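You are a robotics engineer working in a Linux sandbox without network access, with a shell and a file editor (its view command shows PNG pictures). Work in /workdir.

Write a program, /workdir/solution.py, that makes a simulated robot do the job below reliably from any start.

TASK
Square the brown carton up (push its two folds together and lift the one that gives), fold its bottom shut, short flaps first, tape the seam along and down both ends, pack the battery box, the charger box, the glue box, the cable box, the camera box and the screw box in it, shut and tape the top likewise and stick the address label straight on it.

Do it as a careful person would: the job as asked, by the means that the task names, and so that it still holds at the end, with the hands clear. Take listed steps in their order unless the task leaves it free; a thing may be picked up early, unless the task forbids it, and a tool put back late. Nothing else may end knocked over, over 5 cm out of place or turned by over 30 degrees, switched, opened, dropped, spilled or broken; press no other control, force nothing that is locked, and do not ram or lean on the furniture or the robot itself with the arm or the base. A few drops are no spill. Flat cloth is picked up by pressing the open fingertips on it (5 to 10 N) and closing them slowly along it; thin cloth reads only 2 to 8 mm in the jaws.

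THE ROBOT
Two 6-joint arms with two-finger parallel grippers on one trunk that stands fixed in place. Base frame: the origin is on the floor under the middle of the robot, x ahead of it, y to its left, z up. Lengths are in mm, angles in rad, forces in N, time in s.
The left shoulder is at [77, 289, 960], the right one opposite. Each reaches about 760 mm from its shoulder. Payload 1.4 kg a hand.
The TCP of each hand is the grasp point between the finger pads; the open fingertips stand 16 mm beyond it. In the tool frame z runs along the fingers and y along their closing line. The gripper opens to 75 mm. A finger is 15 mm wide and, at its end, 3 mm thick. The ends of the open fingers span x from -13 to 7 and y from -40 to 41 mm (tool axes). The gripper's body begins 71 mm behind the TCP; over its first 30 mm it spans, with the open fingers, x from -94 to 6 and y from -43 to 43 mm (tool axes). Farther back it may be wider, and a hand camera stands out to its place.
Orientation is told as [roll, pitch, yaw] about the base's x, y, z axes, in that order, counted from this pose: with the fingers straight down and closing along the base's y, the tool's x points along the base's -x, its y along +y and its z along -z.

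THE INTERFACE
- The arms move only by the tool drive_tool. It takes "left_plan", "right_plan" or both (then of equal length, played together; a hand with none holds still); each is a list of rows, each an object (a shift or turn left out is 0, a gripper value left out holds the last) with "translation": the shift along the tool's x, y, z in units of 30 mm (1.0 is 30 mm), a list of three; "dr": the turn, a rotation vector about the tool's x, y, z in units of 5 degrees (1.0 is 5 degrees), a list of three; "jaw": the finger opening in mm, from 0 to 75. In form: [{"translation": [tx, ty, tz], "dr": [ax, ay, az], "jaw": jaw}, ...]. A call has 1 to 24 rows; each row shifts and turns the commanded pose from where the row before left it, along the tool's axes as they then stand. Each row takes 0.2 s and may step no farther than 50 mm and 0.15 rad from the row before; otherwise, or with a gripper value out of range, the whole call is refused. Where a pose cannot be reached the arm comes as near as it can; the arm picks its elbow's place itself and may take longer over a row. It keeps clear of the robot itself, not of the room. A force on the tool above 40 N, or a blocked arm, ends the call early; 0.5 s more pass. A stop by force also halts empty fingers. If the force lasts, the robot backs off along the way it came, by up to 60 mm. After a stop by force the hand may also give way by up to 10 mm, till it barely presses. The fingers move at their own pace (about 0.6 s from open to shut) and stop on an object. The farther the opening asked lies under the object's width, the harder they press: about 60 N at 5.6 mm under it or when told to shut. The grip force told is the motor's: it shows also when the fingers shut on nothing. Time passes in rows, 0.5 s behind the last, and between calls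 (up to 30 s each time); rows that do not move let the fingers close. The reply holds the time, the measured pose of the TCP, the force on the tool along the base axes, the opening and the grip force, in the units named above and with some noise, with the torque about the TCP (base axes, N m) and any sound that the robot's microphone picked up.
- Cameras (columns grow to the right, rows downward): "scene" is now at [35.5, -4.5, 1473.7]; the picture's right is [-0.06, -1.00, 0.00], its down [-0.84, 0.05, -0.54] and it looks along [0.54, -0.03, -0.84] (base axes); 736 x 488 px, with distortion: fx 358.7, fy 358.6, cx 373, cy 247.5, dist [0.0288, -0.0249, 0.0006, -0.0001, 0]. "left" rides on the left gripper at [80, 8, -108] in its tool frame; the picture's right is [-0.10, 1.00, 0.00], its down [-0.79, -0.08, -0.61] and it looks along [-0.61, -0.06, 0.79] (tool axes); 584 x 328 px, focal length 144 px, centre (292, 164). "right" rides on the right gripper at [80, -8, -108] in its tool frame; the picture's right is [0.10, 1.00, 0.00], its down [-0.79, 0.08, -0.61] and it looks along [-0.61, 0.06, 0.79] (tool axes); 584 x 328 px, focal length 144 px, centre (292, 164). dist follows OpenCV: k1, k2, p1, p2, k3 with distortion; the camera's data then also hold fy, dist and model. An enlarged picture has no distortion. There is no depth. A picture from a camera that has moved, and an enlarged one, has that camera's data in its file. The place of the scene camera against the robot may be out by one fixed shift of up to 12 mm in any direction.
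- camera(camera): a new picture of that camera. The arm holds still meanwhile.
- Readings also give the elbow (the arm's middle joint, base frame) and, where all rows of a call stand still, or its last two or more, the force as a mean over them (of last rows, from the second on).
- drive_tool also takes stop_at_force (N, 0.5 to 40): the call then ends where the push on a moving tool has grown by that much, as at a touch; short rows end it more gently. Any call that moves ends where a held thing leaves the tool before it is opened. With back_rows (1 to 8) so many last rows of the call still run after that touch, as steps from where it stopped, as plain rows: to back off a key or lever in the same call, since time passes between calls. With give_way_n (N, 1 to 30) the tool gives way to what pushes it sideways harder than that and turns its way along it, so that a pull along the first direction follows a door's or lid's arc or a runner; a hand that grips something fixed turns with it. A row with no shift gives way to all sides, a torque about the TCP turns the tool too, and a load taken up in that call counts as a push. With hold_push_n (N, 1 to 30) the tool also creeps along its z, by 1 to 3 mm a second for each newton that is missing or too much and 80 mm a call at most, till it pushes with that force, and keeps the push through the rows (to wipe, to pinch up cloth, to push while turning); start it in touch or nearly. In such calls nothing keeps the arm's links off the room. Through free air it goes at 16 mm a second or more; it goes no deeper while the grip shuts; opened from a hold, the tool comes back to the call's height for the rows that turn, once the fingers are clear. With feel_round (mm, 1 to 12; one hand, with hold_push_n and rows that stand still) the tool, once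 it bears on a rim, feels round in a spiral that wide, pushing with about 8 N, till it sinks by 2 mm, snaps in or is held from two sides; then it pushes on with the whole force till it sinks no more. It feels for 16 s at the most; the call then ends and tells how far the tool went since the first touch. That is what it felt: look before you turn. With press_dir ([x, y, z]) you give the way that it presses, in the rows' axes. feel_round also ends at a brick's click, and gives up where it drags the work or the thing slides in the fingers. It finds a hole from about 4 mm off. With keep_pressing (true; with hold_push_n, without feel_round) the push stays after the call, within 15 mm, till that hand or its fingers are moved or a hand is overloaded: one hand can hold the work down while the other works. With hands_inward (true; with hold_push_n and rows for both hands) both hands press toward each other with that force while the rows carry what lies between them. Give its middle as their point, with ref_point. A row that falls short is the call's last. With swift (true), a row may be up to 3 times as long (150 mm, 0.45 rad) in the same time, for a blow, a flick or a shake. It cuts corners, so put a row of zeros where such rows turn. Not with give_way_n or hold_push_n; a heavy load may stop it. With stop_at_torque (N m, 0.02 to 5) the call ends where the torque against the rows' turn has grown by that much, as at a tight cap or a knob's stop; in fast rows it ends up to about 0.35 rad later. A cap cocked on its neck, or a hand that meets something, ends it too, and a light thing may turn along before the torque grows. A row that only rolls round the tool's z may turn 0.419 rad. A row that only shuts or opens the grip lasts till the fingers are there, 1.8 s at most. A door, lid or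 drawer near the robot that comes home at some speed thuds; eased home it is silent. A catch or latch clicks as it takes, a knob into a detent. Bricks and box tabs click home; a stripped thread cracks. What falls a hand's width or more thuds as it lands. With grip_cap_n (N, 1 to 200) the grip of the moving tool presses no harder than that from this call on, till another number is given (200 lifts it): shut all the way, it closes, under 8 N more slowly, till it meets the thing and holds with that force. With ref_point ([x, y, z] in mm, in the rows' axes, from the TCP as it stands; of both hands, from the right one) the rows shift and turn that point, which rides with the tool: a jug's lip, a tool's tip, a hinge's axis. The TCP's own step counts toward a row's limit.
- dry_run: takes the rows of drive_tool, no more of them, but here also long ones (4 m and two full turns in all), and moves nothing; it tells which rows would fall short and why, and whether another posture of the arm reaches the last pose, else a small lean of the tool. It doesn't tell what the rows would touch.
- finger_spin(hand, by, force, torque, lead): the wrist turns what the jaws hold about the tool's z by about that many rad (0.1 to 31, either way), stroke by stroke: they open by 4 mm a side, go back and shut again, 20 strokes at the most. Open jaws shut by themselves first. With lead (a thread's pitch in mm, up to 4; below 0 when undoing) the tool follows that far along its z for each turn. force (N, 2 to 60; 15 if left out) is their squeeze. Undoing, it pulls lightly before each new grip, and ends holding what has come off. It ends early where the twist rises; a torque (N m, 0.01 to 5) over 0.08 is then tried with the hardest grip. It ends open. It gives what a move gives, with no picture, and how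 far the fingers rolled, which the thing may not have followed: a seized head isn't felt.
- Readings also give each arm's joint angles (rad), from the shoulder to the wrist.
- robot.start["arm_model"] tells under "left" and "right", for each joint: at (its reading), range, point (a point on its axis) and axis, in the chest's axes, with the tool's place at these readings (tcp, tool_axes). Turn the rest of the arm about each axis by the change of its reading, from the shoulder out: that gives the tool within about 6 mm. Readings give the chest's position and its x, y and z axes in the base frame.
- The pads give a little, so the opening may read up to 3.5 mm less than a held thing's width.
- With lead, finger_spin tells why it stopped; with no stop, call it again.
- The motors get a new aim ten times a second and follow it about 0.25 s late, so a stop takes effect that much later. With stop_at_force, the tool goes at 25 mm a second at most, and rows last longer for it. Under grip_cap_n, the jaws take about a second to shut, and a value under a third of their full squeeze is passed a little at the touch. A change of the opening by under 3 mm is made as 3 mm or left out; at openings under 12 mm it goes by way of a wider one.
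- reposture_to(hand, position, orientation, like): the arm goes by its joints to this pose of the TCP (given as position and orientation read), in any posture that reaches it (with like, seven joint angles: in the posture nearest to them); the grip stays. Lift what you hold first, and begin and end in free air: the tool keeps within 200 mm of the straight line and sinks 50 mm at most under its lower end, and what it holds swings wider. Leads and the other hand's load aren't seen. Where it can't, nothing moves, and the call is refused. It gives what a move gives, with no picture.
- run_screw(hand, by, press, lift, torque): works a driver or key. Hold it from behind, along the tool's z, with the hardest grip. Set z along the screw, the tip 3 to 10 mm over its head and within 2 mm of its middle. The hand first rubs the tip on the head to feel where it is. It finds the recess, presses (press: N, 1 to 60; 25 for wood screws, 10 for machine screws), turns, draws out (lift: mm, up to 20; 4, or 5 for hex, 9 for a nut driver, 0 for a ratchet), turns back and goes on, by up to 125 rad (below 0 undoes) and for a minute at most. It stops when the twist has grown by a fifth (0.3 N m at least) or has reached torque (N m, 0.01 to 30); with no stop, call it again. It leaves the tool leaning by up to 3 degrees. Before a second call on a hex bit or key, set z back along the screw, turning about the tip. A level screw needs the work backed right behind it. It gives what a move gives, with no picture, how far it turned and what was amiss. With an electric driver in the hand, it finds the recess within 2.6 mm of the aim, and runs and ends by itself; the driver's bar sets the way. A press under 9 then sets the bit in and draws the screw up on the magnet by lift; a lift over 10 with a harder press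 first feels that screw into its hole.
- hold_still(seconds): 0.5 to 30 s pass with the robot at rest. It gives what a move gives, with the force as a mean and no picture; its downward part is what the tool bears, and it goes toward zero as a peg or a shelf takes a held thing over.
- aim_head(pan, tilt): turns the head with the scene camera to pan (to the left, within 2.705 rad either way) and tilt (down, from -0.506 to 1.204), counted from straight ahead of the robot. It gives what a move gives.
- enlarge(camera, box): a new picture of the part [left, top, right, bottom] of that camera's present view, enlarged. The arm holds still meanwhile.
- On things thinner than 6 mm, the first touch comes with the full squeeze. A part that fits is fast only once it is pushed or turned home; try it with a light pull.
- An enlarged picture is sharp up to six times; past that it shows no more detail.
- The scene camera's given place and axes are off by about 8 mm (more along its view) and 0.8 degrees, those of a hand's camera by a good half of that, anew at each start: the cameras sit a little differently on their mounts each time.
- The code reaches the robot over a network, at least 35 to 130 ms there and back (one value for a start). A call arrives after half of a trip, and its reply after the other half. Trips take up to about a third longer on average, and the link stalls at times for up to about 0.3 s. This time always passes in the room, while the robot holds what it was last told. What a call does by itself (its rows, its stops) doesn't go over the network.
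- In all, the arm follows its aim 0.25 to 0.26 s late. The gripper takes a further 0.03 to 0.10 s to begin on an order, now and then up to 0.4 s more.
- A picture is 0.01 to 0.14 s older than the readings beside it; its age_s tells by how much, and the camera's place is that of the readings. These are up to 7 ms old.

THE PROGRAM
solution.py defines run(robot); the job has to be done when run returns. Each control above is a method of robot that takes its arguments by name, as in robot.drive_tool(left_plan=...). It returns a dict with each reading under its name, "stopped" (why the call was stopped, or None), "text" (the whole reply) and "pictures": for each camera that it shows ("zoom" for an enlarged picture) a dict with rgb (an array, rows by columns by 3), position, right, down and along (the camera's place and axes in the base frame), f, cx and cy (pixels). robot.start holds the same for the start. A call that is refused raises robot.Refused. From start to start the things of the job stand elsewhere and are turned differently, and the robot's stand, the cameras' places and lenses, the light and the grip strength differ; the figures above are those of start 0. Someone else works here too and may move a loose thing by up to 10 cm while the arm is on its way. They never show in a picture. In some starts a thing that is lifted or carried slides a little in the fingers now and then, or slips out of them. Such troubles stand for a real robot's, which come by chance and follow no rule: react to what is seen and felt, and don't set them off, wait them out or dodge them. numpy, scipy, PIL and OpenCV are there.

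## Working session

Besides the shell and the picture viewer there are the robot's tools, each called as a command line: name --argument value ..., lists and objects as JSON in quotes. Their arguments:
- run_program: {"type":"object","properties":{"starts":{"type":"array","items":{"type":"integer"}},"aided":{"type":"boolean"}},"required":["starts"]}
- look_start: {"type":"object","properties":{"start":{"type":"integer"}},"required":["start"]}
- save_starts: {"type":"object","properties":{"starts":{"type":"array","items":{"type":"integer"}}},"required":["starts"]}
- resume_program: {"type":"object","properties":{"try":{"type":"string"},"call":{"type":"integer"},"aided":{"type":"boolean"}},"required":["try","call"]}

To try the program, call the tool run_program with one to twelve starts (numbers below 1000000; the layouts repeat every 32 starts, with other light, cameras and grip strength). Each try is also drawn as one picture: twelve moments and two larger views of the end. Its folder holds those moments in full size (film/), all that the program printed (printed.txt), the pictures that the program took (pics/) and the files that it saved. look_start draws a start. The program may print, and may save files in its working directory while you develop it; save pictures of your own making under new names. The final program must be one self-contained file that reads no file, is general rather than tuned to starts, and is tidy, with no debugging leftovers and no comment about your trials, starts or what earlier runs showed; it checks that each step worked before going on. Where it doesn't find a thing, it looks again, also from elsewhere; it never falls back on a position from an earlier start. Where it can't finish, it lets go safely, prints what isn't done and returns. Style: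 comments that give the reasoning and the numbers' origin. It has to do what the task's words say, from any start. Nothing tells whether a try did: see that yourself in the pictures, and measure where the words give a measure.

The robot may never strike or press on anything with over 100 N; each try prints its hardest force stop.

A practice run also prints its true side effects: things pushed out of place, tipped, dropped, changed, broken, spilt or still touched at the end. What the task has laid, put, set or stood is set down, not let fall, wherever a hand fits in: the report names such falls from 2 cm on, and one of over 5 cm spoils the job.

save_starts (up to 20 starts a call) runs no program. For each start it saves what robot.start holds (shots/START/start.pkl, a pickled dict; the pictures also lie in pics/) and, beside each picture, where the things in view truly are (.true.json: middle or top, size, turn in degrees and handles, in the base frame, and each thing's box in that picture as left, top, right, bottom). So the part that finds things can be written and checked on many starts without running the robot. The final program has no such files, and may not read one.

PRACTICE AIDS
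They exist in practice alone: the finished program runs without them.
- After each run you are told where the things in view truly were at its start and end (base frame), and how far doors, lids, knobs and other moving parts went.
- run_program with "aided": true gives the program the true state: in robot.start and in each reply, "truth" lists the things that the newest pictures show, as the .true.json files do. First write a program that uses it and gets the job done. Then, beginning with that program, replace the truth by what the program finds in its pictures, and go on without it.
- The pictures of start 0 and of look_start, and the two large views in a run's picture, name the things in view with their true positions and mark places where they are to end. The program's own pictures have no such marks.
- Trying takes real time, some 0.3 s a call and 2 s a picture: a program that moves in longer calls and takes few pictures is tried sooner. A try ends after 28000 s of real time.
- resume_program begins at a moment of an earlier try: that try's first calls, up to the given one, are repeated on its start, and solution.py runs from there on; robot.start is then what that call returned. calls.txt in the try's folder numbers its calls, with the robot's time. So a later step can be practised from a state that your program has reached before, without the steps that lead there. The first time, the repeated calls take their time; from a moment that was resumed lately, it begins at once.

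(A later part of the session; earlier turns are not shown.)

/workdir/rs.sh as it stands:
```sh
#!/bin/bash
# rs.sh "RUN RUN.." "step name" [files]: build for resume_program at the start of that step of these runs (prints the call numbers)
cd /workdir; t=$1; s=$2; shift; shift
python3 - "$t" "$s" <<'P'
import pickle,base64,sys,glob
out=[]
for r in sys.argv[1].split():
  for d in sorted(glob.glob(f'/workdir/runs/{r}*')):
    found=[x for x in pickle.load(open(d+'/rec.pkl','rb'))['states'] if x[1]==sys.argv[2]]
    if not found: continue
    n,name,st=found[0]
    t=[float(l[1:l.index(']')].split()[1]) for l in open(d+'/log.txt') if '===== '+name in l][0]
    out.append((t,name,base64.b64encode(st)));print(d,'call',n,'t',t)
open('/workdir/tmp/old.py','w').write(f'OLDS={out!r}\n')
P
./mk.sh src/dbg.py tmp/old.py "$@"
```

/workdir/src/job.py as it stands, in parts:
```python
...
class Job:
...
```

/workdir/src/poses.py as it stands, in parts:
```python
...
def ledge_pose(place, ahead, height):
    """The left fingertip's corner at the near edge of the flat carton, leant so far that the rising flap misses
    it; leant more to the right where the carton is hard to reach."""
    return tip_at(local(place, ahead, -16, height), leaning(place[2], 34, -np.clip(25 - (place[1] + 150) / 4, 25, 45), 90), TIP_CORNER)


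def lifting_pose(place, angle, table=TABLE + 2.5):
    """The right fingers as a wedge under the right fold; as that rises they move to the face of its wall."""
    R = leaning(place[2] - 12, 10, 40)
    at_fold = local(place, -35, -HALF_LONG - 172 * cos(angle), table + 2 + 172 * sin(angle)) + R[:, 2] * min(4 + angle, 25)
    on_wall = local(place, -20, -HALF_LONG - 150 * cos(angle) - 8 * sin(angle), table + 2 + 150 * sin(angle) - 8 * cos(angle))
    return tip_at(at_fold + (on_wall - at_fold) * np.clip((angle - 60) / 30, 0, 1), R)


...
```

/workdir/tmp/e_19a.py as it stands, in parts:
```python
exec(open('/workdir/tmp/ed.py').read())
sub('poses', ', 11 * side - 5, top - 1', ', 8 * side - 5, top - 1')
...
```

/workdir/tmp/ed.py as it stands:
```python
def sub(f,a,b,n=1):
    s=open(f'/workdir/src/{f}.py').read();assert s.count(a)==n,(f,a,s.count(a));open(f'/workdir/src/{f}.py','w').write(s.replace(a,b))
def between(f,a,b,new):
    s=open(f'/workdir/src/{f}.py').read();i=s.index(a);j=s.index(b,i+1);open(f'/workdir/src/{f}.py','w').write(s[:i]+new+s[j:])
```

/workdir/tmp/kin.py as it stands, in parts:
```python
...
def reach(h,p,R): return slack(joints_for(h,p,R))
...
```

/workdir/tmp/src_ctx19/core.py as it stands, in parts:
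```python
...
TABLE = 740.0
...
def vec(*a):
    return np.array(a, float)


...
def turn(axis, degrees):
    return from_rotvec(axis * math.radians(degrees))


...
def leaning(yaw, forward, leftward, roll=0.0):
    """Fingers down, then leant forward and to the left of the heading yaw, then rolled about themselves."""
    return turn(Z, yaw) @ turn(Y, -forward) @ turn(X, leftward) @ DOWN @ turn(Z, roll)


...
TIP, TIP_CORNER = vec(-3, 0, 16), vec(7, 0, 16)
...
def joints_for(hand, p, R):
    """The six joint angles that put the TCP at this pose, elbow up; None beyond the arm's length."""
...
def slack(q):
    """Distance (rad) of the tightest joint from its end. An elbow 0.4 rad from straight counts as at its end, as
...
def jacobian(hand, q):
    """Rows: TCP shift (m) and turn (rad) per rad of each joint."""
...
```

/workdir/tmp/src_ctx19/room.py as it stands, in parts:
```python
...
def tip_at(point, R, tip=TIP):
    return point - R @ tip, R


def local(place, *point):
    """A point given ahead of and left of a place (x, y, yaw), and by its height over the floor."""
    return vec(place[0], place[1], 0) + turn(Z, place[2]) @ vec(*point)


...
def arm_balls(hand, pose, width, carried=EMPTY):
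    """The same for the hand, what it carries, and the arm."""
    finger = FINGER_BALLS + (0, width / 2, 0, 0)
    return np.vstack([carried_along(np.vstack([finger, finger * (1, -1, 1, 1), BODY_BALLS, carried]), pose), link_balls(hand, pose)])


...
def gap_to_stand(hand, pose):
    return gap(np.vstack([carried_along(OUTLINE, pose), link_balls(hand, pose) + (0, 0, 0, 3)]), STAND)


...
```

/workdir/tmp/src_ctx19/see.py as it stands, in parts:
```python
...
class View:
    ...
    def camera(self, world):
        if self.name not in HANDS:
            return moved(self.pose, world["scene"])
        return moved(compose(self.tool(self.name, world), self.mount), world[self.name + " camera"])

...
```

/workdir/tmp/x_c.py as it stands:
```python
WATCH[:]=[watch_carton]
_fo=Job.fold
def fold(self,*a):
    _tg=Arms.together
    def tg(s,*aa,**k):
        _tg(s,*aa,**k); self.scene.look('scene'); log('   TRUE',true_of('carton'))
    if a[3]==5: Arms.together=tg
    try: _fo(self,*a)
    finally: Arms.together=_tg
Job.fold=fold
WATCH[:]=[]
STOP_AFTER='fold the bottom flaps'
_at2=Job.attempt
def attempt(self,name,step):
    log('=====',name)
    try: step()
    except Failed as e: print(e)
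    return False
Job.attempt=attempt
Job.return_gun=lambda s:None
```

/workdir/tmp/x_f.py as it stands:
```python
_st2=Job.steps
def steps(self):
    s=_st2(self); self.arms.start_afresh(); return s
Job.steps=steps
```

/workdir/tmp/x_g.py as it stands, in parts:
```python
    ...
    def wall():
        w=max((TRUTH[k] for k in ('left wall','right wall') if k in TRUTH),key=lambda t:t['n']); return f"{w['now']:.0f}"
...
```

```bash
cd /workdir && python3 -c "
from PIL import Image
import glob
fs=['runs/112_start1038/pics/%s'%f for f in ('246_zoom.png','298_zoom.png')]
ims=[Image.open(f) for f in fs]
W=sum(i.width for i in ims);o=Image.new('RGB',(W,ims[0].height));x=0
for i in ims:o.paste(i,(x,0));x+=i.width
o.save('tmp/t.png');print(o.size)"; ls runs/112_start1038/pics | grep png | sed -n 28,60p | tr '\n' ' '; grep -n 'enlarge\|camera' runs/112_start1038/calls.txt | sed -n 28,48p | cut -c1-90
```

```text
(1472, 486)
115_left.png 128_left.png 130_left.png 147_left.png 149_left.png 166_left.png 171_scene.png 172_zoom.png 174_left.png 189_left.png 191_right.png 210_right.png 212_left.png 226_left.png 230_zoom.png 231_zoom.png 246_zoom.png 250_left.png 272_zoom.png 282_zoom.png 283_zoom.png 298_zoom.png 302_left.png 323_zoom.png 338_zoom.png 339_zoom.png 340_zoom.png 345_left.png 346_right.png 362_zoom.png 363_zoom.png 366_zoom.png 384_zoom.png 120:120 214.5 s camera
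122:122 218.0 s camera
137:137 236.1 s camera
141:141 243.7 s camera
142:142 244.1 s enlarge
144:144 250.6 s camera
158:158 268.7 s camera
160:160 271.4 s camera
177:177 290.6 s camera
179:179 294.7 s camera
192:192 311.8 s camera
195:195 317.9 s enlarge
196:196 318.1 s enlarge
210:210 354.0 s enlarge
213:213 363.6 s camera
233:233 393.3 s enlarge
242:242 419.3 s enlarge
243:243 419.6 s enlarge
257:257 455.4 s enlarge
260:260 464.9 s camera
280:280 494.8 s enlarge
```

```bash
cd /workdir && python3 -c "
from PIL import Image
fs=['runs/112_start1038/pics/%s'%f for f in ('272_zoom.png','323_zoom.png')]
ims=[Image.open(f).crop((60,180,460,486)).resize((720,550),Image.LANCZOS) for f in fs]
W=sum(i.width for i in ims);o=Image.new('RGB',(W,ims[0].height));x=0
for i in ims:o.paste(i,(x,0));x+=i.width
o.save('tmp/t.png')"
```

```text
(no output)
```

View /workdir/tmp/t.png

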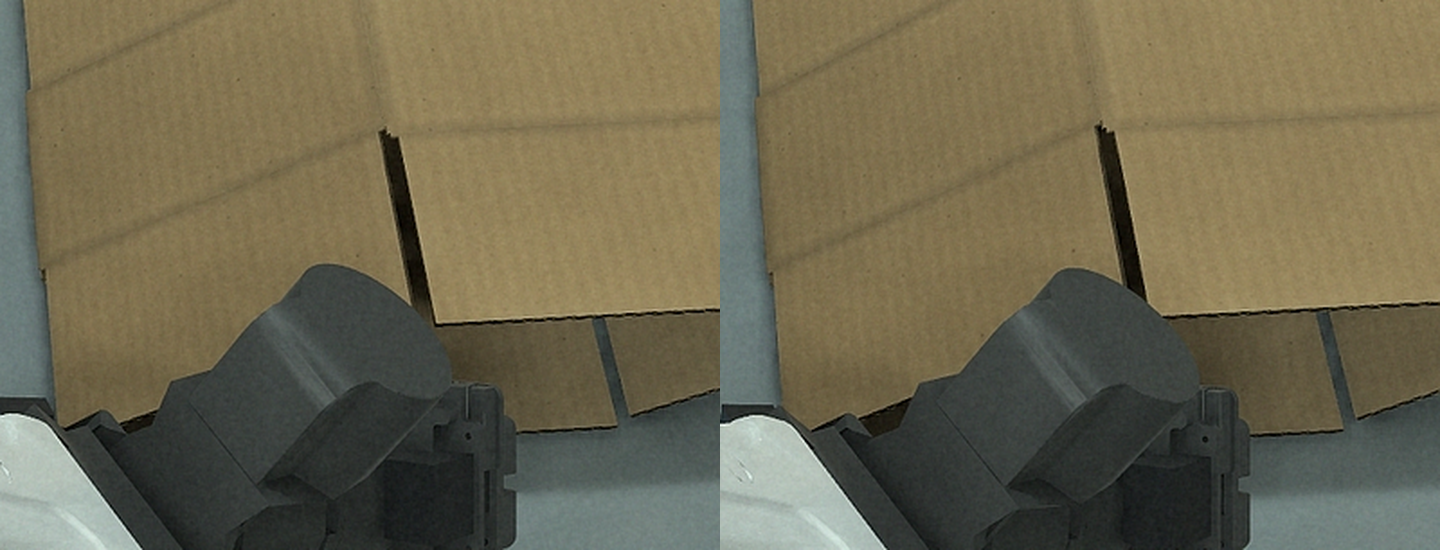

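```bash
cd /workdir && cat > solution.py <<'E'
def run(robot):
    s = robot.start
    print(s['left_position'], s['right_position'], s['left_contact_force'], s['right_contact_force'], s['right_joint angles'])
    for c in ('left', 'right', 'scene'):
        r = robot.camera(camera=c)
    print([(t['name'][13:], t.get('centre'), t.get('now')) for t in r['truth'] if 'carton' in t['name']])
E
```

```text
(no output)
```

resume_program --try "runs/112_start1038" --call 234 --aided true

```text
start 1038: the program ran to its end; ended at 396 s after 3 calls; force stops 0; side effects: order carton front bottom is still touched; order carton right is still touched; picture: runs/115_start1038/film.png
truly, at the start (base frame, mm): battery box middle [285.0, -15.0, 749.0], turned 2.0 degrees; brown carton inside top [345.0, -205.0, 828.0], turned -90.0 degrees; charger box middle [240.0, 65.0, 757.0], turned -93.0 degrees; glue box middle [343.0, 63.0, 753.0], turned 13.0 degrees; cable box middle [415.0, -15.0, 752.0], turned -2.0 degrees; camera box middle [421.0, 141.0, 751.0], turned 111.0 degrees; screw box middle [286.0, 201.0, 750.0], turned 6.0 degrees; address label middle [565.0, 50.0, 815.0], turned -90.0 degrees; brown carton left wall middle [390.0, -170.0, 749.0], turned to 2.0 degrees (shut 90.0, open 0.0); brown carton left bottom flap middle [300.0, -170.0, 749.0], turned to 0.0 degrees (shut 90.0, open 0.0); brown carton front bottom flap middle [296.0, -205.0, 742.0], turned to 0.0 degrees (shut 90.0, open 0.0); brown carton left top flap middle [480.0, -170.0, 749.0], turned to 0.0 degrees (shut 90.0, open 0.0); brown carton front top flap middle [484.0, -205.0, 742.0], turned to 0.0 degrees (shut 90.0, open 0.0); brown carton back wall middle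 [390.0, -375.0, 752.0], turned to 178.0 degrees (shut 90.0, open 0.0); brown carton back bottom flap middle [296.0, -375.0, 752.0], turned to 0.0 degrees (shut 90.0, open 0.0); brown carton back top flap middle [484.0, -375.0, 752.0], turned to 0.0 degrees (shut 90.0, open 0.0)
truly, at the end (base frame, mm): brown carton middle [486.0, -216.0, 743.0], turned -95.0 degrees; battery box middle [423.0, 331.0, 749.0], turned 0.0 degrees; charger box middle [334.0, 332.0, 757.0], turned 91.0 degrees; glue box middle [377.0, 256.0, 753.0], turned 0.0 degrees; cable box middle [421.0, 180.0, 752.0], turned 0.0 degrees; camera box middle [255.0, 330.0, 751.0], turned 90.0 degrees; address label middle [565.0, 50.0, 815.0], turned -90.0 degrees; brown carton front bottom flap middle [392.0, -208.0, 742.0], turned to 1.1 degrees (shut 90.0, open 0.0); brown carton right wall middle [471.0, -378.0, 818.0], turned to 61.1 degrees (shut 90.0, open 0.0); brown carton right bottom flap middle [381.0, -370.0, 816.0], turned to -0.0 degrees (shut 90.0, open 0.0); brown carton left bottom flap middle [401.0, -128.0, 818.0], turned to 0.2 degrees (shut 90.0, open 0.0); brown carton back wall middle [476.0, -297.0, 895.0], turned to 118.9 degrees (shut 90.0, open 0.0); brown carton back bottom flap middle [382.0, -289.0, 894.0], turned to 0.0 degrees (shut 90.0, open 0.0); brown carton right top flap middle [560.0, -385.0, 820.0], turned to -0.0 degrees (shut 90.0, open 0.0); brown carton left wall middle [491.0, -135.0, 820.0], turned to 61.1 degrees (shut 90.0, open 0.0); brown carton back top flap middle [569.0, -305.0, 897.0], turned to 0.0 degrees (shut 90.0, open 0.0)
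truly, parts that move: brown carton left wall turns from 90 (shut) to 0 (open) degrees: 2 at the start, 2 to 61.1 on the way, 61.1 at the end; brown carton left bottom flap turns from 90 (shut) to 0 (open) degrees: 0 at the start, 0 to 0.3 on the way, 0.2 at the end; brown carton front bottom flap turns from 90 (shut) to 0 (open) degrees: 0 at the start, -0.1 to 1.1 on the way, 1.1 at the end; brown carton left top flap turns from 90 (shut) to 0 (open) degrees: 0 at the start, 0 to 0 on the way, 0 at the end; brown carton front top flap turns from 90 (shut) to 0 (open) degrees: 0 at the start, 0 to 0.1 on the way, 0.1 at the end; brown carton back wall turns from 90 (shut) to 0 (open) degrees: 178 at the start, 118.9 to 178 on the way, 118.9 at the end; brown carton back bottom flap turns from 90 (shut) to 0 (open) degrees: 0 at the start, 0 to 0 on the way, 0 at the end; brown carton back top flap turns from 90 (shut) to 0 (open) degrees: 0 at the start, 0 to 0 on the way, 0 at the end
[328.0, -229.3, 774.4] [423.9, -430.1, 893.7] [-3.7, 2.4, 8.6] [3.4, -5.7, 1.3] [-0.604, 0.578, 0.0, 1.546, 0.967, 0.845, -0.34]
[('', [486.0, -216.0, 743.0], None), ('front bottom flap', [392.0, -208.0, 742.0], 1.1), ('right wall', [471.0, -378.0, 818.0], 61.1), ('right bottom flap', [381.0, -370.0, 816.0], -0.0), ('left bottom flap', [401.0, -128.0, 818.0], 0.2), ('back wall', [476.0, -297.0, 895.0], 118.9), ('back bottom flap', [382.0, -289.0, 894.0], 0.0), ('right top flap', [560.0, -385.0, 820.0], -0.0), ('left wall', [491.0, -135.0, 820.0], 61.1), ('back top flap', [569.0, -305.0, 897.0], 0.0)]
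```

```bash
cd /workdir && ./mk.sh src/dbg.py; ls runs/115_start1038/pics | grep png; python3 -c "
from PIL import Image
import glob
fs=sorted(glob.glob('runs/115_start1038/pics/*.png'))[-3:]
ims=[Image.open(f) for f in fs]
o=Image.new('RGB',(1400,900))
o.paste(ims[0].resize((700,393)),(0,0));o.paste(ims[1].resize((700,393)),(700,0));o.paste(ims[2],(0,400))
o.save('tmp/t.png')"
```

```text
275_left.png
276_right.png
277_scene.png
```

View /workdir/tmp/t.png

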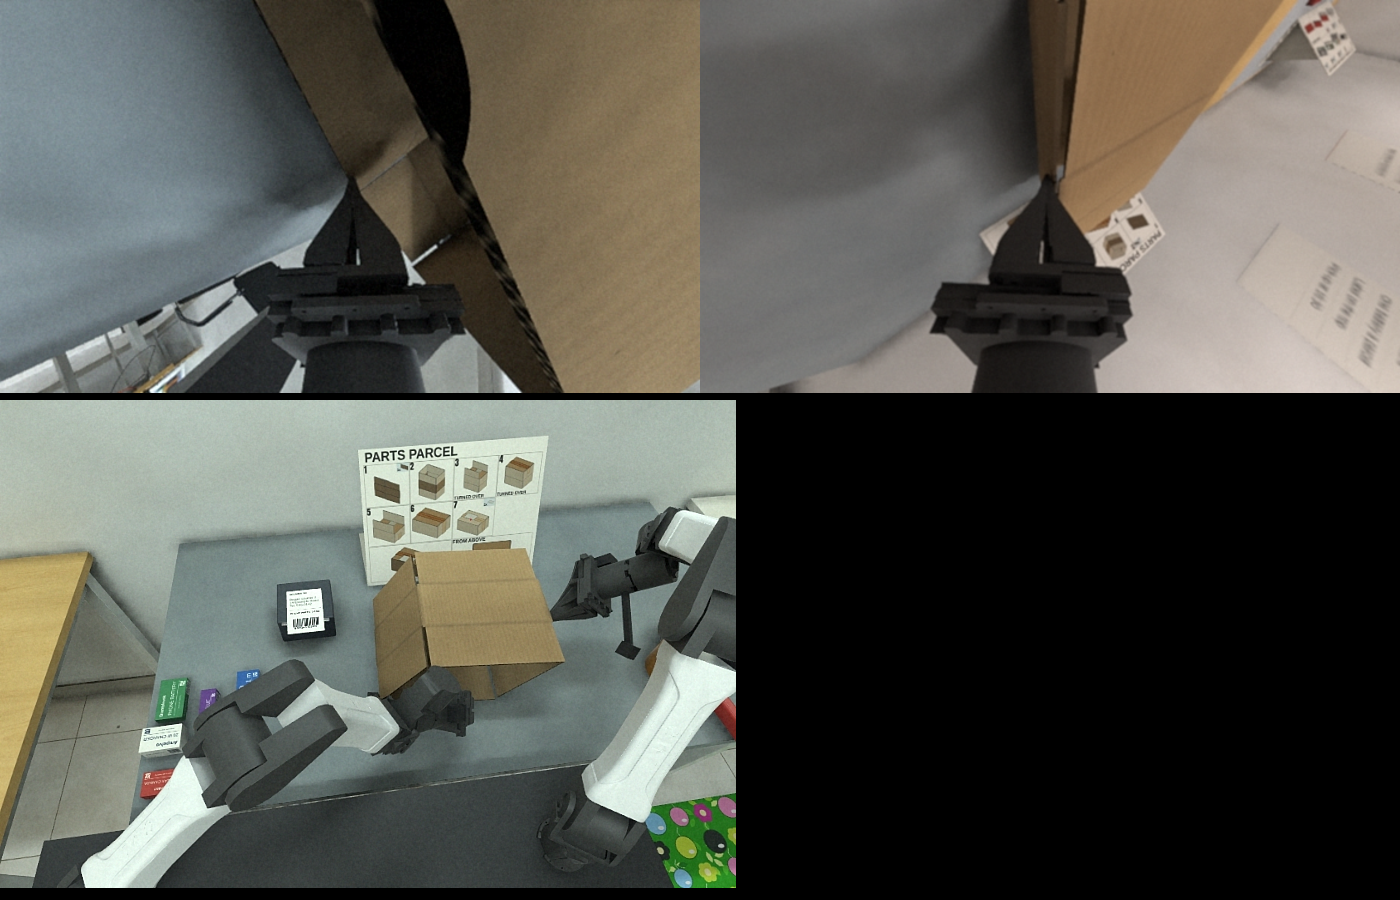

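```bash
cd /workdir && grep -n "def arm_balls" -B14 -A16 src/room.py | cut -d- -f2- | cut -c1-200; grep -n "def leaning" -A8 src/*.py | cut -d- -f3- | cut -c1-200; grep -n "ledge_pose" src/plan.py; cat > tmp/c9.py <<'E'
__name__='x'
exec(open('/workdir/tmp/v2.py').read())
for y in (-120,-190,-226,-280):
  place=vec(467,y,-7)
  p,R=ledge_pose(place,-121,TABLE+4);K=turn(Z,place[2])
  cam=K.T@(p+R@vec(80,8,-108)-local(place,0,0,TABLE))
  b=arm_balls('left',(p,R),0);bl=(b[:,:3]-local(place,0,0,TABLE))@K
  front=bl[:,0]+b[:,3]
  o=np.argsort(-front*1.0+1000*(bl[:,2]<25))[:4]
  print(y,'cam',cam.round(),[(int(i),bl[i].round().tolist(),round(front[i])) for i in o])
E
python3 -W ignore tmp/c9.py
```

```text
def link_balls(hand, pose):
    """Balls (x, y, z, radius) that cover the arm up to its wrist."""
    q = joints_for(hand, *pose)
    if q is None:
        return EMPTY
    swung, fore = from_rotvec(-SIDE[hand] * q[0] * Z), q[1] + q[2] - FORE_BEND
    upper, forearm = (length * swung @ vec(math.sin(angle), 0, math.cos(angle)) for length, angle in ((UPPER, q[1]), (FORE, fore)))
    elbow, wrist = SHOULDER[hand] + 20 * swung @ X + upper, pose[0] - pose[1] @ TCP_FROM_WRIST
    links = [(*(elbow - upper * t), 50) for t in (0.25, 0.5, 0.75, 1)] + [(*(elbow + forearm * t), 50 - 10 * t) for t in (0, 0.25, 0.5, 0.75, 1)]
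    # The wrist's motor juts out square to the last link.
    motor = np.cross(wrist - elbow - forearm, swung @ Y) / WRIST_LINK
    return np.vstack([links, (*wrist, 40), (*(wrist + 36 * motor), 30), (*(wrist + 66 * motor), 32)])


49:def arm_balls(hand, pose, width, carried=EMPTY):
    """The same for the hand, what it carries, and the arm."""
    finger = FINGER_BALLS + (0, width / 2, 0, 0)
    return np.vstack([carried_along(np.vstack([finger, finger * (1, -1, 1, 1), BODY_BALLS, carried]), pose), link_balls(hand, pose)])


def gap(balls, blocks):
    """The least distance between any ball and any block; negative where they overlap."""
    least = 1000.0
    for middle, K, half in blocks:
        beyond = np.abs((balls[:, :3] - middle) @ K) - half
        least = min(least, (np.linalg.norm(np.maximum(beyond, 0), axis=1) + np.minimum(beyond.max(1), 0) - balls[:, 3]).min())
    return least


def gap_to_stand(hand, pose):
    return gap(np.vstack([carried_along(OUTLINE, pose), link_balls(hand, pose) + (0, 0, 0, 3)]), STAND)
src/core.py:55:def leaning(yaw, forward, leftward, roll=0.0):
    """Fingers down, then leant forward and to the left of the heading yaw, then rolled about themselves."""
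    return turn(Z, yaw) @ turn(Y, -forward) @ turn(X, leftward) @ DOWN @ turn(Z, roll)


def compose(pose, inner):
    """A pose given in the frame of another."""
    return pose[0] + pose[1] @ inner[0], pose[1] @ inner[1]

84:            yield "left", ledge_pose(place, -150, TABLE), (0, 0, -3), EMPTY
85:            yield "left", ledge_pose(place, -125, TABLE + CARD), LEDGE_PUSH, EMPTY
-120 cam [-160.  103.   76.] [(3, [-136.0, -9.0, 31.0], -130), (2, [-141.0, -27.0, 38.0], -135), (10, [-141.0, -9.0, 28.0], -135), (6, [-146.0, -24.0, 86.0], -138)]
-190 cam [-148.  115.   58.] [(3, [-135.0, -4.0, 30.0], -129), (48, [-155.0, 120.0, 55.0], -133), (10, [-140.0, -4.0, 27.0], -134), (2, [-141.0, -20.0, 40.0], -135)]
-226 cam [-136.  123.   40.] [(48, [-143.0, 128.0, 37.0], -121), (3, [-134.0, 0.0, 28.0], -128), (2, [-141.0, -14.0, 40.0], -135), (6, [-145.0, 3.0, 85.0], -137)]
-280 cam [-135.  123.   38.] [(48, [-142.0, 128.0, 34.0], -120), (3, [-134.0, 1.0, 28.0], -128), (2, [-141.0, -13.0, 40.0], -135), (6, [-145.0, 5.0, 84.0], -137)]
```

```bash
cd /workdir && grep -n "^TIP_CORNER\|^TIP \|^TIP,\|^BODY_BALLS\|^FINGER_BALLS" -A3 src/*.py | cut -d: -f3- | cut -c1-220; cat > tmp/c9.py <<'E'
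__name__='x'
exec(open('/workdir/tmp/v2.py').read())
for lean,roll in ((25,90),(35,90),(45,90),(35,84),(35,96),(45,78),(45,102),(45,106)):
  place=vec(467,-260 if lean==45 else -120 if lean==25 else -190,-7)
  p,R=tip_at(local(place, -121, -16, TABLE+4), leaning(place[2], 34, -lean, roll), TIP_CORNER);K=turn(Z,place[2])
  cam=K.T@(p+R@vec(80,8,-108)-local(place,0,0,TABLE))
  b=arm_balls('left',(p,R),0);bl=(b[:,:3]-local(place,0,0,TABLE))@K
  front=bl[:,0]+b[:,3]
  o=np.argsort(-front*1.0+1000*(bl[:,2]<25))[:4]
  q=joints_for('left',p,R)
  print(lean,roll,'cam',cam.round(),[(int(i),round(front[i])) for i in o],'low',round((bl[:,2]-b[:,3])[14:].min()),'slack',q is not None and round(slack(q),2),q is not None and q.round(2), 'x',(K.T@R[:,0]).round(2))
E
python3 -W ignore tmp/c9.py
```

```text
TIP, TIP_CORNER = vec(-3, 0, 16), vec(7, 0, 16)
src/core.py-79-# Link lengths and joint ranges as robot.start["arm_model"] gives them.

src/core.py-81-UPPER, FORE, FORE_BEND = 264.0, math.hypot(245, 60), math.atan2(60, 245)
--
FINGER_BALLS = np.array([(-8, 1, 12, 4), (2, 1, 12, 4), (-20, 3, -15, 6), (0, 3, -15, 6), (-55, 8, -55, 8), (-3, 8, -55, 8), (-35, 25, -55, 8)])
BODY_BALLS = np.array([(-44 + r * cos(a), 0.85 * r * sin(a), z, 12) for z, r in ((-81, 38), (-100, 38), (-135, 28), (-166, 25)) for a in range(0, 360, 45)]
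src/room.py-8-                      + [(30, 0, -112, 10), (55, 0, -112, 10), (83, 0, -112, 22)])
src/room.py-9-# The robot keeps its arms off its own stand and the post of its head, by an outline of the hand that is somewhat
src/room.py-10-# wider than the hand itself. Both were measured with dry_run.
25 90 cam [-160.  103.   76.] [(3, -130), (2, -135), (10, -135), (6, -138)] low 52 slack 1.18 [ 1.1  0.8  1.9 -0.2  1.8 -0.8] x [ 0.2  0.9 -0.3]
35 90 cam [-148.  115.   58.] [(3, -129), (48, -133), (10, -134), (2, -135)] low 33 slack 1.15 [ 1.1  0.9  1.7 -0.3  1.7 -0.8] x [ 0.3  0.8 -0.5]
45 90 cam [-135.  123.   38.] [(48, -120), (3, -128), (2, -135), (6, -137)] low 12 slack 0.83 [ 1.1  1.1  1.5 -0.3  1.5 -0.8] x [ 0.4  0.7 -0.6]
35 84 cam [-154.  115.   53.] [(3, -128), (2, -133), (10, -133), (6, -134)] low 29 slack 1.15 [ 1.1  0.9  1.7 -0.3  1.6 -0.7] x [ 0.2  0.8 -0.5]
35 96 cam [-142.  114.   63.] [(48, -127), (3, -130), (10, -134), (2, -138)] low 37 slack 1.15 [ 1.1  0.9  1.7 -0.3  1.7 -0.9] x [ 0.4  0.8 -0.4]
45 78 cam [-147.  123.   30.] [(3, -126), (6, -128), (16, -129), (2, -130)] low 5 slack 0.79 [ 1.1  1.1  1.4 -0.3  1.5 -0.6] x [ 0.2  0.7 -0.7]
45 102 cam [-123.  121.   49.] [(48, -107), (3, -129), (47, -135), (2, -140)] low 22 slack 0.87 [ 1.2  1.1  1.5 -0.4  1.6 -1. ] x [ 0.6  0.7 -0.5]
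45 106 cam [-120.  120.   52.] [(48, -103), (3, -129), (47, -132), (2, -142)] low 26 slack 0.89 [ 1.2  1.1  1.5 -0.4  1.6 -1.1] x [ 0.6  0.7 -0.4]
```

```bash
cd /workdir && cat > tmp/c9.py <<'E'
__name__='x'
exec(open('/workdir/tmp/v2.py').read())
for place in (vec(467,-226,-7),vec(455,-280,-8),vec(436,-290,-13),vec(445,-266,-7),vec(452,-289,-15)):
 out=[]
 for fw,lean,roll in ((34,30,90),(34,36,90),(34,40,90),(34,45,90),(37,40,85),(38,45,84)):
  p,R=tip_at(local(place, -121, -16, TABLE+4), leaning(place[2], fw, -lean, roll), TIP_CORNER);K=turn(Z,place[2])
  b=arm_balls('left',(p,R),0);bl=(b[:,:3]-local(place,0,0,TABLE))@K
  front=bl[:,0]+b[:,3]
  g=min(gap_to_stand('left',tip_at(local(place, a, -16, TABLE+h), R, TIP_CORNER)) for a,h in ((-150,30),(-150,0),(-125,-70)))
  out.append(f"{fw},{lean},{roll}: cam{front[48]:.0f} body{front[14:46].max():.0f} low{(bl[:,2]-b[:,3])[14:].min():.0f} stand{g:.0f}")
 print(place,*out,sep=' | ')
E
python3 -W ignore tmp/c9.py; grep -n "off_the_stand" src/*.py | cut -c1-200; sed -n 82,100p src/plan.py
```

```text
[ 467. -226.   -7.] | 34,30,90: cam-140 body-143 low42 stand20 | 34,36,90: cam-132 body-142 low31 stand20 | 34,40,90: cam-127 body-140 low23 stand22 | 34,45,90: cam-120 body-138 low12 stand25 | 37,40,85: cam-134 body-142 low17 stand18 | 38,45,84: cam-128 body-141 low6 stand19
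[ 455. -280.   -8.] | 34,30,90: cam-140 body-143 low42 stand12 | 34,36,90: cam-132 body-142 low31 stand13 | 34,40,90: cam-127 body-140 low23 stand14 | 34,45,90: cam-120 body-138 low12 stand15 | 37,40,85: cam-134 body-142 low17 stand10 | 38,45,84: cam-128 body-141 low6 stand8
[ 436. -290.  -13.] | 34,30,90: cam-140 body-143 low42 stand-2 | 34,36,90: cam-132 body-142 low31 stand-2 | 34,40,90: cam-127 body-140 low23 stand-1 | 34,45,90: cam-120 body-138 low12 stand1 | 37,40,85: cam-134 body-142 low17 stand-0 | 38,45,84: cam-128 body-141 low6 stand1
[ 445. -266.   -7.] | 34,30,90: cam-140 body-143 low42 stand3 | 34,36,90: cam-132 body-142 low31 stand3 | 34,40,90: cam-127 body-140 low23 stand4 | 34,45,90: cam-120 body-138 low12 stand7 | 37,40,85: cam-134 body-142 low17 stand-0 | 38,45,84: cam-128 body-141 low6 stand2
[ 452. -289.  -15.] | 34,30,90: cam-140 body-143 low42 stand14 | 34,36,90: cam-132 body-142 low31 stand15 | 34,40,90: cam-127 body-140 low23 stand16 | 34,45,90: cam-120 body-138 low12 stand18 | 37,40,85: cam-134 body-142 low17 stand17 | 38,45,84: cam-128 body-141 low6 stand17
src/bot.py:38:        self.longest_lead, self.off_the_stand = 78.0, 0.0
src/bot.py:173:                    self.arm[hand].off_the_stand = 8.0
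src/scene.py:203:        return min(slack(q) / 0.1, (gap_to_stand(hand, pose_for(hand, q)) - arm.off_the_stand) / 10,
    def squaring_needs(self, place):
        def poses():
            yield "left", ledge_pose(place, -150, TABLE), (0, 0, -3), EMPTY
            yield "left", ledge_pose(place, -125, TABLE + CARD), LEDGE_PUSH, EMPTY
            for angle in (0, 30, 148):
                yield "right", lifting_pose(place, angle), (0, 0, 0), EMPTY
            yield "right", shifted(lifting_pose(place, 0), -20 * Y), (0, 0, 0), EMPTY
            yield from self.poking(way)

        way = tipping_way(place, self.tipping, 0)
        borne = min(self.support(place, 150), self.support(local(place, -35, -305, 0), 20))
        return np.vstack([flat_footprint(place, HALF_LONG + 70), swept_by(way)]), borne, poses()

    def tipping_needs(self, place):
        def poses():
            yield from self.folding(place, TOP[1])
            for tipped in (1, 2):
                yield from self.poking(tipping_way(place, place, tipped))
        return footprint(place, (-148, 148), (-126, 126)), self.support(place, 50), poses()
```

```bash
cd /workdir; grep -l "25, 45" tmp/src_ctx*/poses.py; grep -h "ahead, -16\|ahead, -2" tmp/src_ctx*/poses.py | uniq | cut -c1-200; sed -n 20,112p src/bot.py
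```

```text
tmp/src_ctx10/poses.py
tmp/src_ctx11/poses.py
tmp/src_ctx12/poses.py
tmp/src_ctx13/poses.py
tmp/src_ctx14/poses.py
tmp/src_ctx15/poses.py
tmp/src_ctx16/poses.py
tmp/src_ctx17/poses.py
tmp/src_ctx18/poses.py
tmp/src_ctx19/poses.py
    return tip_at(local(place, ahead, -16, height), leaning(place[2], 34, -np.clip(25 - (place[1] + 150) / 4, 25, 45), 90), TIP_CORNER)
    return tip_at(local(place, ahead, -25, height), leaning(place[2], 34, -25, 90))


def stiction(q):
    """The shoulder's friction grows with the load, that is with how far out the wrist is."""
    out = UPPER * math.sin(q[1]) + FORE * math.sin(q[1] + q[2] - FORE_BEND)
    return vec(4.5, 3.5 + 0.029 * abs(out), 9, 10, 9, 8) / 1000


class Arm:
    """One arm's wanted pose, and the command that makes the soft joints arrive there."""

    def __init__(self, hand, reply):
        self.hand = hand
        self.push = np.zeros(3)
        self.load = (0.0, np.zeros(3))
        self.point, self.carried = TIP, EMPTY
        self.zero, self.base = np.zeros(6), np.zeros(3)
        # Both grow more careful when the robot objects.
        self.longest_lead, self.off_the_stand = 78.0, 0.0
        self.restart(reply)

    def place(self, q):
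        """Where the tool truly is at these joint readings."""
        p, R = pose_for(self.hand, q + self.zero)
        return p + self.base, R

    def joints(self, p, R):
        """The joint readings at which the tool truly has this pose."""
        q = joints_for(self.hand, p - self.base, R)
        return None if q is None else q - self.zero

    def calibrate(self, error):
        self.zero, self.base = np.radians(error[:6]), error[6:].copy()
        self.goal = self.place(self.q)

    def restart(self, reply):
        self.sent = read_pose(reply, self.hand)
        self.q = read_joints(reply, self.hand)
        self.goal = self.place(self.q)
        self.drag, self.trim, self.push = np.zeros(6), np.zeros((2, 6)), np.zeros(3)

    def lever(self, q, point):
        """Joint torques per newton along x, y and z at this point of the tool frame."""
        J = jacobian(self.hand, q)
        return J[:3].T + np.cross(J[3:].T, pose_for(self.hand, q)[1] @ point / 1000)

    def bend(self, q, push):
        """How far each joint's spring is wound up by the load and by a push at the working point. The robot takes an
        arm for blocked that stays 0.25 rad or 100 mm behind its command, so the push is kept a good way below that."""
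        wound = self.lever(q, self.load[1])[:, 2] * self.load[0] / STIFFNESS if self.load[0] else np.zeros(6)
        if np.any(push):
            pushing = self.lever(q, self.point) @ push / STIFFNESS
            wound += pushing / max(1, np.abs(pushing).max() / 0.18, apart(pose_for(self.hand, q), pose_for(self.hand, q + pushing))[0] / self.longest_lead)
        return wound

    def lead(self):
        """How far each joint's command runs ahead for friction; trim corrects it for either way."""
        return self.drag * stiction(self.q) + (self.trim[0] * (1 - self.drag) + self.trim[1] * (1 + self.drag)) / 2

    def command(self, pose, push):
        q = self.joints(*pose)
        if q is None:
            raise Failed(f"the {self.hand} hand cannot reach {np.round(pose[0])}")
        self.drag = np.clip(self.drag + (q - self.q) / 0.003, -1, 1)
        self.goal, self.q, self.push = pose, q, push
        # The robot refuses a command that comes too near its stand; the push is then made weaker.
        for share in (1, 0.8, 0.6, 0.4):
            command = pose_for(self.hand, np.clip(q + self.lead() + self.bend(q, share * push), LOW + 0.004, HIGH - 0.004))
            if not np.any(push) or gap_to_stand(self.hand, command) > 2:
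                break
        return command


class Arms:
    """Both arms, driven through absolute poses (position, orientation matrix) in the base frame."""

    def __init__(self, robot):
        self.robot = robot
        self.reply = robot.start
        self.arm = {h: Arm(h, robot.start) for h in HANDS}
        self.waiting = None

    def start_afresh(self):
        """The rows count from the commanded pose, which a stop leaves only roughly known. A move by the joints to
        where the hand is (a little off, if that is too near the robot's stand) makes it known again."""
        for hand, arm in self.arm.items():
            p, R = read_pose(self.reply, hand)
            for away in (0, 15, 40):
                with contextlib.suppress(self.robot.Refused):
                    self.reply = self.robot.reposture_to(hand=hand, position=(p + away * unit(X + Z)).tolist(),
                                                         orientation=self.reply[hand + "_orientation"], like=self.reply[hand + "_joint angles"])
                    p = p + away * unit(X + Z)
                    break
```

```bash
cd /workdir && sed -i 's/np.clip(25 - (place\[1\] + 150) \/ 4, 25, 45)/np.clip(25 - (place[1] + 150) \/ 4, 25, 35)/' src/poses.py && sed -n 79,90p src/core.py | cut -c1-200 && cat > tmp/c9.py <<'E'
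__name__='x'
exec(open('/workdir/tmp/v2.py').read())
np.set_printoptions(precision=2,suppress=True,linewidth=200)
for place in (vec(510,-140,0),vec(467,-226,-7),vec(455,-280,-8),vec(466,-293,-7),vec(467,-287,-10),vec(436,-290,-13)):
  K=turn(Z,place[2]);print(place)
  for a,b,c in ((-12,10,40),(-12,10,34),(-22,10,40),(-12,20,40)):
    R=leaning(place[2]+a,b,c);out=[]
    for h,y in ((30,-305),(0,-305),(0,-286)):
      q=joints_for('right',*tip_at(local(place,-35,y,TABLE+3+h),R));out.append(None if q is None else round(slack(q),2))
    print('  ',a,b,c,out,q, np.linalg.svd(jacobian('right',q))[1][-1].round(3))
E
python3 -W ignore tmp/c9.py; grep -n "def slack" -A8 src/core.py
```

```text
# Link lengths and joint ranges as robot.start["arm_model"] gives them.
SHOULDER = both(lambda hand: vec(60, 300 * SIDE[hand], 960))
UPPER, FORE, FORE_BEND = 264.0, math.hypot(245, 60), math.atan2(60, 245)
WRIST_LINK, TCP_FROM_WRIST = 74.0, vec(44.0, 0.0, 166.3)
LOW = np.array([-2.583, -1.536, 0.035, -1.536, 0.035, -2.059])
HIGH = np.array([3.019, 2.059, 3.054, 1.536, 3.107, 2.059])


def joints_for(hand, p, R):
    """The six joint angles that put the TCP at this pose, elbow up; None beyond the arm's length."""
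    s = -SIDE[hand]
    w = p - R @ TCP_FROM_WRIST - SHOULDER[hand]
[ 510. -140.    0.]
   -12 10 40 [0.31, 0.32, 0.44] [-0.54  1.12  1.16  0.97  0.86 -0.44] 0.088
   -12 10 34 [0.43, 0.44, 0.56] [-0.51  1.04  1.26  0.87  0.96 -0.37] 0.097
   -22 10 40 [0.59, 0.6, 0.73] [-0.56  1.01  1.39  0.72  0.86 -0.23] 0.105
   -12 20 40 [0.65, 0.66, 0.77] [-0.56  0.99  1.43  0.69  0.8  -0.46] 0.107
[ 467. -226.   -7.]
   -12 10 40 [0.37, 0.44, 0.53] [-0.8   1.06  1.3   1.01  0.88 -0.61] 0.099
   -12 10 34 [0.5, 0.57, 0.65] [-0.77  0.97  1.41  0.89  0.97 -0.53] 0.108
   -22 10 40 [0.6, 0.67, 0.75] [-0.82  0.96  1.49  0.79  0.86 -0.41] 0.112
   -12 20 40 [0.6, 0.67, 0.76] [-0.82  0.95  1.52  0.78  0.81 -0.66] 0.113
[ 455. -280.   -8.]
   -12 10 40 [0.13, 0.13, 0.28] [-0.9   1.19  1.02  1.22  0.91 -0.72] 0.076
   -12 10 34 [0.29, 0.3, 0.45] [-0.88  1.09  1.17  1.07  0.98 -0.64] 0.09
   -22 10 40 [0.37, 0.38, 0.54] [-0.93  1.08  1.25  0.99  0.87 -0.53] 0.095
   -12 20 40 [0.39, 0.41, 0.55] [-0.93  1.06  1.27  0.99  0.82 -0.78] 0.096
[ 466. -293.   -7.]
   -12 10 40 [-0.95, -0.1, 0.05] [-0.89  1.33  0.73  1.37  0.91 -0.73] 0.049
   -12 10 34 [0.06, 0.07, 0.22] [-0.87  1.2   0.95  1.19  0.98 -0.65] 0.07
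   -22 10 40 [0.14, 0.15, 0.3] [-0.92  1.18  1.04  1.1   0.87 -0.54] 0.077
   -12 20 40 [0.17, 0.18, 0.34] [-0.92  1.16  1.07  1.1   0.82 -0.79] 0.08
[ 467. -287.  -10.]
   -12 10 40 [0.13, 0.14, 0.28] [-0.91  1.19  1.02  1.2   0.9  -0.68] 0.076
   -12 10 34 [0.28, 0.3, 0.44] [-0.88  1.09  1.17  1.05  0.98 -0.61] 0.089
   -22 10 40 [0.38, 0.39, 0.54] [-0.93  1.08  1.25  0.96  0.87 -0.49] 0.095
   -12 20 40 [0.42, 0.43, 0.58] [-0.94  1.06  1.28  0.96  0.82 -0.74] 0.096
[ 436. -290.  -13.]
   -12 10 40 [0.3, 0.37, 0.45] [-1.    1.06  1.29  1.08  0.91 -0.72] 0.099
   -12 10 34 [0.44, 0.51, 0.59] [-0.97  0.97  1.41  0.95  0.98 -0.64] 0.109
   -22 10 40 [0.5, 0.58, 0.66] [-1.02  0.97  1.47  0.88  0.87 -0.54] 0.111
   -12 20 40 [0.5, 0.57, 0.65] [-1.03  0.96  1.49  0.88  0.82 -0.79] 0.112
117:def slack(q):
118-    """Distance (rad) of the tightest joint from its end. An elbow 0.4 rad from straight counts as at its end, as
119-    beyond that the readings tell less well where the hand is; of the reach that it has left, 10 mm count as 0.1 rad."""
120-    if q is None:
121-        return -1.0
122-    stretch = (UPPER + FORE) * (math.cos(0.2) - math.cos((q[2] - FORE_BEND) / 2))
123-    return float(min((q - LOW).min(), (HIGH - q).min(), stretch / 100))
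124-
125-
```

```bash
cd /workdir && cat > tmp/e_19b.py <<'E'
exec(open('/workdir/tmp/ed.py').read())
sub('poses','''    it; leant more to the right where the carton is hard to reach."""''','''    it; leant more to the right where the carton is hard to reach, but not so far that the camera meets the flap."""''')
sub('poses','''    """The right fingers as a wedge under the right fold; as that rises they move to the face of its wall."""
    R = leaning(place[2] - 12, 10, 40)''','''    """The right fingers as a wedge under the right fold; as that rises they move to the face of its wall. Far to
    the right, the hand is turned more toward the robot, so that the arm need not stretch."""
    R = leaning(place[2] - np.clip(12 - (place[1] + 240) / 4, 12, 22), 10, 40)''')
E
python3 tmp/e_19b.py; grep -B14 -A1 'EXC take' runs/112_start1038/log.txt | cut -c1-130 | tail -24
(python3 -W ignore tmp/kin.py 14 18 20 | tail -8) & (python3 -W ignore tmp/kin.py 5 10 13 | tail -8); wait
```

```text
[ 56  109]    m5 l:[251 329 807] lag[ 0  1 -1] P[0 0 0] w57 
[ 57  109]    FIT camera 1.00 [57] [248.6 327.4 -90.2] | true None
[ 57  109]  > park charger
[ 57  109]   > take charger
[ 60  114]    m24 l:[221 233 820] lag[0 0 0] P[0 0 0] w73 
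[ 60  114]    EXC take Failed("a move was cut short (row 11 (row 11: the arm would meet the robot's body; short by 4.0 mm and 0.03
[ 60  114]   EXC park Failed("a move was cut short (row 11 (row 11: the arm would meet the robot's body; short by 4.0 mm and 0.035
--
[120  214]  > park cable
[120  214]   > take cable
[121  218]    m11 l:[406 -22 806] lag[ 1  5 -2] P[0 0 0] w67 
[122  218]    FIT cable 0.98 [122] [407.5 -17.9  -2.4] | true None
[123  219]    m2 l:[407 -21 778] lag[ 1  3 -1] P[0 0 0] w67 
[124  220]    m1 l:[402 -14 766] lag[ 6 -4 11] P[0 0 0] w67 
[125  221]    m1 l:[408 -19 781] lag[ 0  1 -4] P[0 0 0] w67 
[126  222]    m1 l:[409 -20 778] lag[-2  2 -1] P[0 0 0] w67 
[127  223]    m4 l:[411 -21 755] lag[-3  3 -6] P[0 0 0] w67 
[128  224]    m1 l:[407 -18 748] lag[1 0 1] P[0 0 0] w67 
[129  226]    m1 l:[405 -14 743] lag[ 3 -3  6] P[0 0 0] w0 
[130  227]    m1 l:[405 -14 743] lag[ 3 -3  6] P[0 0 0] w0 
[131  228]    m1 l:[405 -15 743] lag[ 3 -3  6] P[0 0 0] w68 
[132  230]    m4 l:[409 -17 802] lag[-1 -1  2] P[0 0 0] w68 
[132  230]    EXC take Failed('the fingers did not close on the cable')
[132  230]   EXC park Failed('the fingers did not close on the cable')
5: near 237 tip [385. -50.   0.] tape [440. -95.  44.] pack [385. -50.   0.] sq [ 470. -260.   -8.] {'put': 9, 'slide_flat': 1, 'carry': 7} calls 543 pics 68 T 1205 cpu 56 []
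10: near 249 tip [385. -50.   0.] tape [440. -95.  44.] pack [385. -50.   0.] sq [ 470. -260.   -8.] {'put': 8, 'slide_flat': 1, 'carry': 7} calls 532 pics 68 T 1197 cpu 57 []
13: near 240 tip [385. -50.   0.] tape [440. -95.  44.] pack [385. -50.   0.] sq [ 485. -280.   -8.] {'put': 8, 'slide_flat': 1, 'carry': 7} calls 531 pics 68 T 1193 cpu 28 []
14: near 183 tip [340.  -5.   0.] tape [ 400. -135.   41.] pack [340.  -5.   0.] sq [ 455. -260.  -16.] {'put': 10, 'slide_flat': 1, 'carry': 6} calls 537 pics 65 T 1179 cpu 49 []
18: near 204 tip [355. -50.   0.] tape [ 420. -115.   41.] pack [355. -50.   0.] sq [ 455. -280.  -16.] {'put': 10, 'slide_flat': 1, 'carry': 7} calls 556 pics 68 T 1235 cpu 52 []
  arms -2 square_up>square_once>raise_wall (square the carton up)
20: near 246 tip [400. -50.   0.] tape [ 430. -105.   44.] pack [400. -50.   0.] sq [ 455. -280.  -16.] {'put': 10, 'slide_flat': 4, 'carry': 7} calls 591 pics 71 T 1310 cpu 40 ['stick the label on 12s']
  arms -2 square_up>square_once>raise_wall (square the carton up)
```

```bash
cd /workdir && cat > tmp/e_19b.py <<'E'
exec(open('/workdir/tmp/ed.py').read())
sub('poses','''    the right, the hand is turned more toward the robot, so that the arm need not stretch."""
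    R = leaning(place[2] - np.clip(12 - (place[1] + 240) / 4, 12, 22), 10, 40)''','''    the right, the hand begins turned more toward the robot, so that the arm need not stretch."""
    R = leaning(place[2] - 12 - np.clip(-(place[1] + 240) / 4, 0, 10) * max(1 - angle / 90, 0), 10, 40)''')
E
python3 tmp/e_19b.py; (python3 -W ignore tmp/kin.py 18 13 | tail -8) & (python3 -W ignore tmp/kin.py 20 3 | tail -8); wait
cat > tmp/x_g.py <<'E'
_st3=Job.steps
def steps(self):
    s=_st3(self); self.world['carton'][4:8]=(90,29,90,5); self.world['carton'][:4]=(394,-19,-8,88); return s
Job.steps=steps
E
./rs.sh "112_start1038" "fold the bottom flaps" tmp/x_c.py tmp/x_f.py tmp/x_g.py
```

```text
18: near 204 tip [355. -50.   0.] tape [ 420. -115.   41.] pack [355. -50.   0.] sq [ 455. -280.  -16.] {'put': 10, 'slide_flat': 1, 'carry': 7} calls 556 pics 68 T 1235 cpu 49 []
13: near 240 tip [385. -50.   0.] tape [440. -95.  44.] pack [385. -50.   0.] sq [ 485. -280.   -8.] {'put': 8, 'slide_flat': 1, 'carry': 7} calls 531 pics 68 T 1193 cpu 52 []
20: near 246 tip [400. -50.   0.] tape [ 430. -105.   44.] pack [400. -50.   0.] sq [ 455. -280.  -16.] {'put': 10, 'slide_flat': 4, 'carry': 7} calls 591 pics 71 T 1310 cpu 60 []
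3: near 216 tip [400. -50.   0.] tape [450. -85.  47.] pack [400. -50.   0.] sq [ 455. -240.  -16.] {'put': 9, 'slide_flat': 1, 'carry': 6} calls 536 pics 65 T 1181 cpu 44 []
/workdir/runs/112_start1038 call 316 t 581.0
```

resume_program --try "runs/112_start1038" --call 369 --aided true

```text
start 1038: the program ran to its end; ended at 777 s after 63 calls; force stops 0; side effects: none; picture: runs/116_start1038/film.png
truly, at the start (base frame, mm): battery box middle [285.0, -15.0, 749.0], turned 2.0 degrees; brown carton inside top [345.0, -205.0, 828.0], turned -90.0 degrees; charger box middle [240.0, 65.0, 757.0], turned -93.0 degrees; glue box middle [343.0, 63.0, 753.0], turned 13.0 degrees; cable box middle [415.0, -15.0, 752.0], turned -2.0 degrees; camera box middle [421.0, 141.0, 751.0], turned 111.0 degrees; screw box middle [286.0, 201.0, 750.0], turned 6.0 degrees; address label middle [565.0, 50.0, 815.0], turned -90.0 degrees; brown carton left wall middle [390.0, -170.0, 749.0], turned to 2.0 degrees (shut 90.0, open 0.0); brown carton left bottom flap middle [300.0, -170.0, 749.0], turned to 0.0 degrees (shut 90.0, open 0.0); brown carton front bottom flap middle [296.0, -205.0, 742.0], turned to 0.0 degrees (shut 90.0, open 0.0); brown carton left top flap middle [480.0, -170.0, 749.0], turned to 0.0 degrees (shut 90.0, open 0.0); brown carton front top flap middle [484.0, -205.0, 742.0], turned to 0.0 degrees (shut 90.0, open 0.0); brown carton back wall middle [390.0, -375.0, 752.0], turned to 178.0 degrees (shut 90.0, open 0.0); brown carton back bottom flap middle [296.0, -375.0, 752.0], turned to 0.0 degrees (shut 90.0, open 0.0); brown carton back top flap middle [484.0, -375.0, 752.0], turned to 0.0 degrees (shut 90.0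, open 0.0)
truly, at the end (base frame, mm): brown carton middle [320.0, -3.0, 876.0], turned -97.0 degrees; battery box middle [423.0, 331.0, 749.0], turned 0.0 degrees; brown carton inside top [406.0, -14.0, 921.0], turned -97.0 degrees; charger box middle [334.0, 332.0, 757.0], turned 91.0 degrees; glue box middle [377.0, 256.0, 753.0], turned 0.0 degrees; cable box middle [421.0, 180.0, 752.0], turned 0.0 degrees; camera box middle [255.0, 330.0, 751.0], turned 90.0 degrees; screw box middle [284.0, 207.0, 750.0], turned -45.0 degrees; address label middle [565.0, 50.0, 815.0], turned -90.0 degrees; red tape gun middle [317.0, -727.0, 769.0], turned 6.0 degrees
truly, parts that move: brown carton left wall turns from 90 (shut) to 0 (open) degrees: 2 at the start, 2 to 92 on the way, 88.6 at the end; brown carton left bottom flap turns from 90 (shut) to 0 (open) degrees: 0 at the start, -0.5 to 153.2 on the way, 90.4 at the end; brown carton front bottom flap turns from 90 (shut) to 0 (open) degrees: 0 at the start, -1.8 to 16.9 on the way, 4.2 at the end; brown carton left top flap turns from 90 (shut) to 0 (open) degrees: 0 at the start, 0 to 0 on the way, 0 at the end; brown carton front top flap turns from 90 (shut) to 0 (open) degrees: 0 at the start, -1.3 to 0.8 on the way, -1.2 at the end; brown carton back wall turns from 90 (shut) to 0 (open) degrees: 178 at the start, 88 to 178 on the way, 91.4 at the end; brown carton back bottom flap turns from 90 (shut) to 0 (open) degrees: 0 at the start, -1.6 to 64 on the way, 29.6 at the end; brown carton back top flap turns from 90 (shut) to 0 (open) degrees: 0 at the start, 0 to 2.9 on the way, 2.9 at the end
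a long flap springs back too far
Not done: fold the bottom flaps; tape the bottom; stand it upright; pack the battery box; pack the charger box; pack the glue box; pack the cable box; pack the camera box; pack the screw box; fold the top flaps; tape the top; stick the label on; put the tape gun back; clear the hands
```

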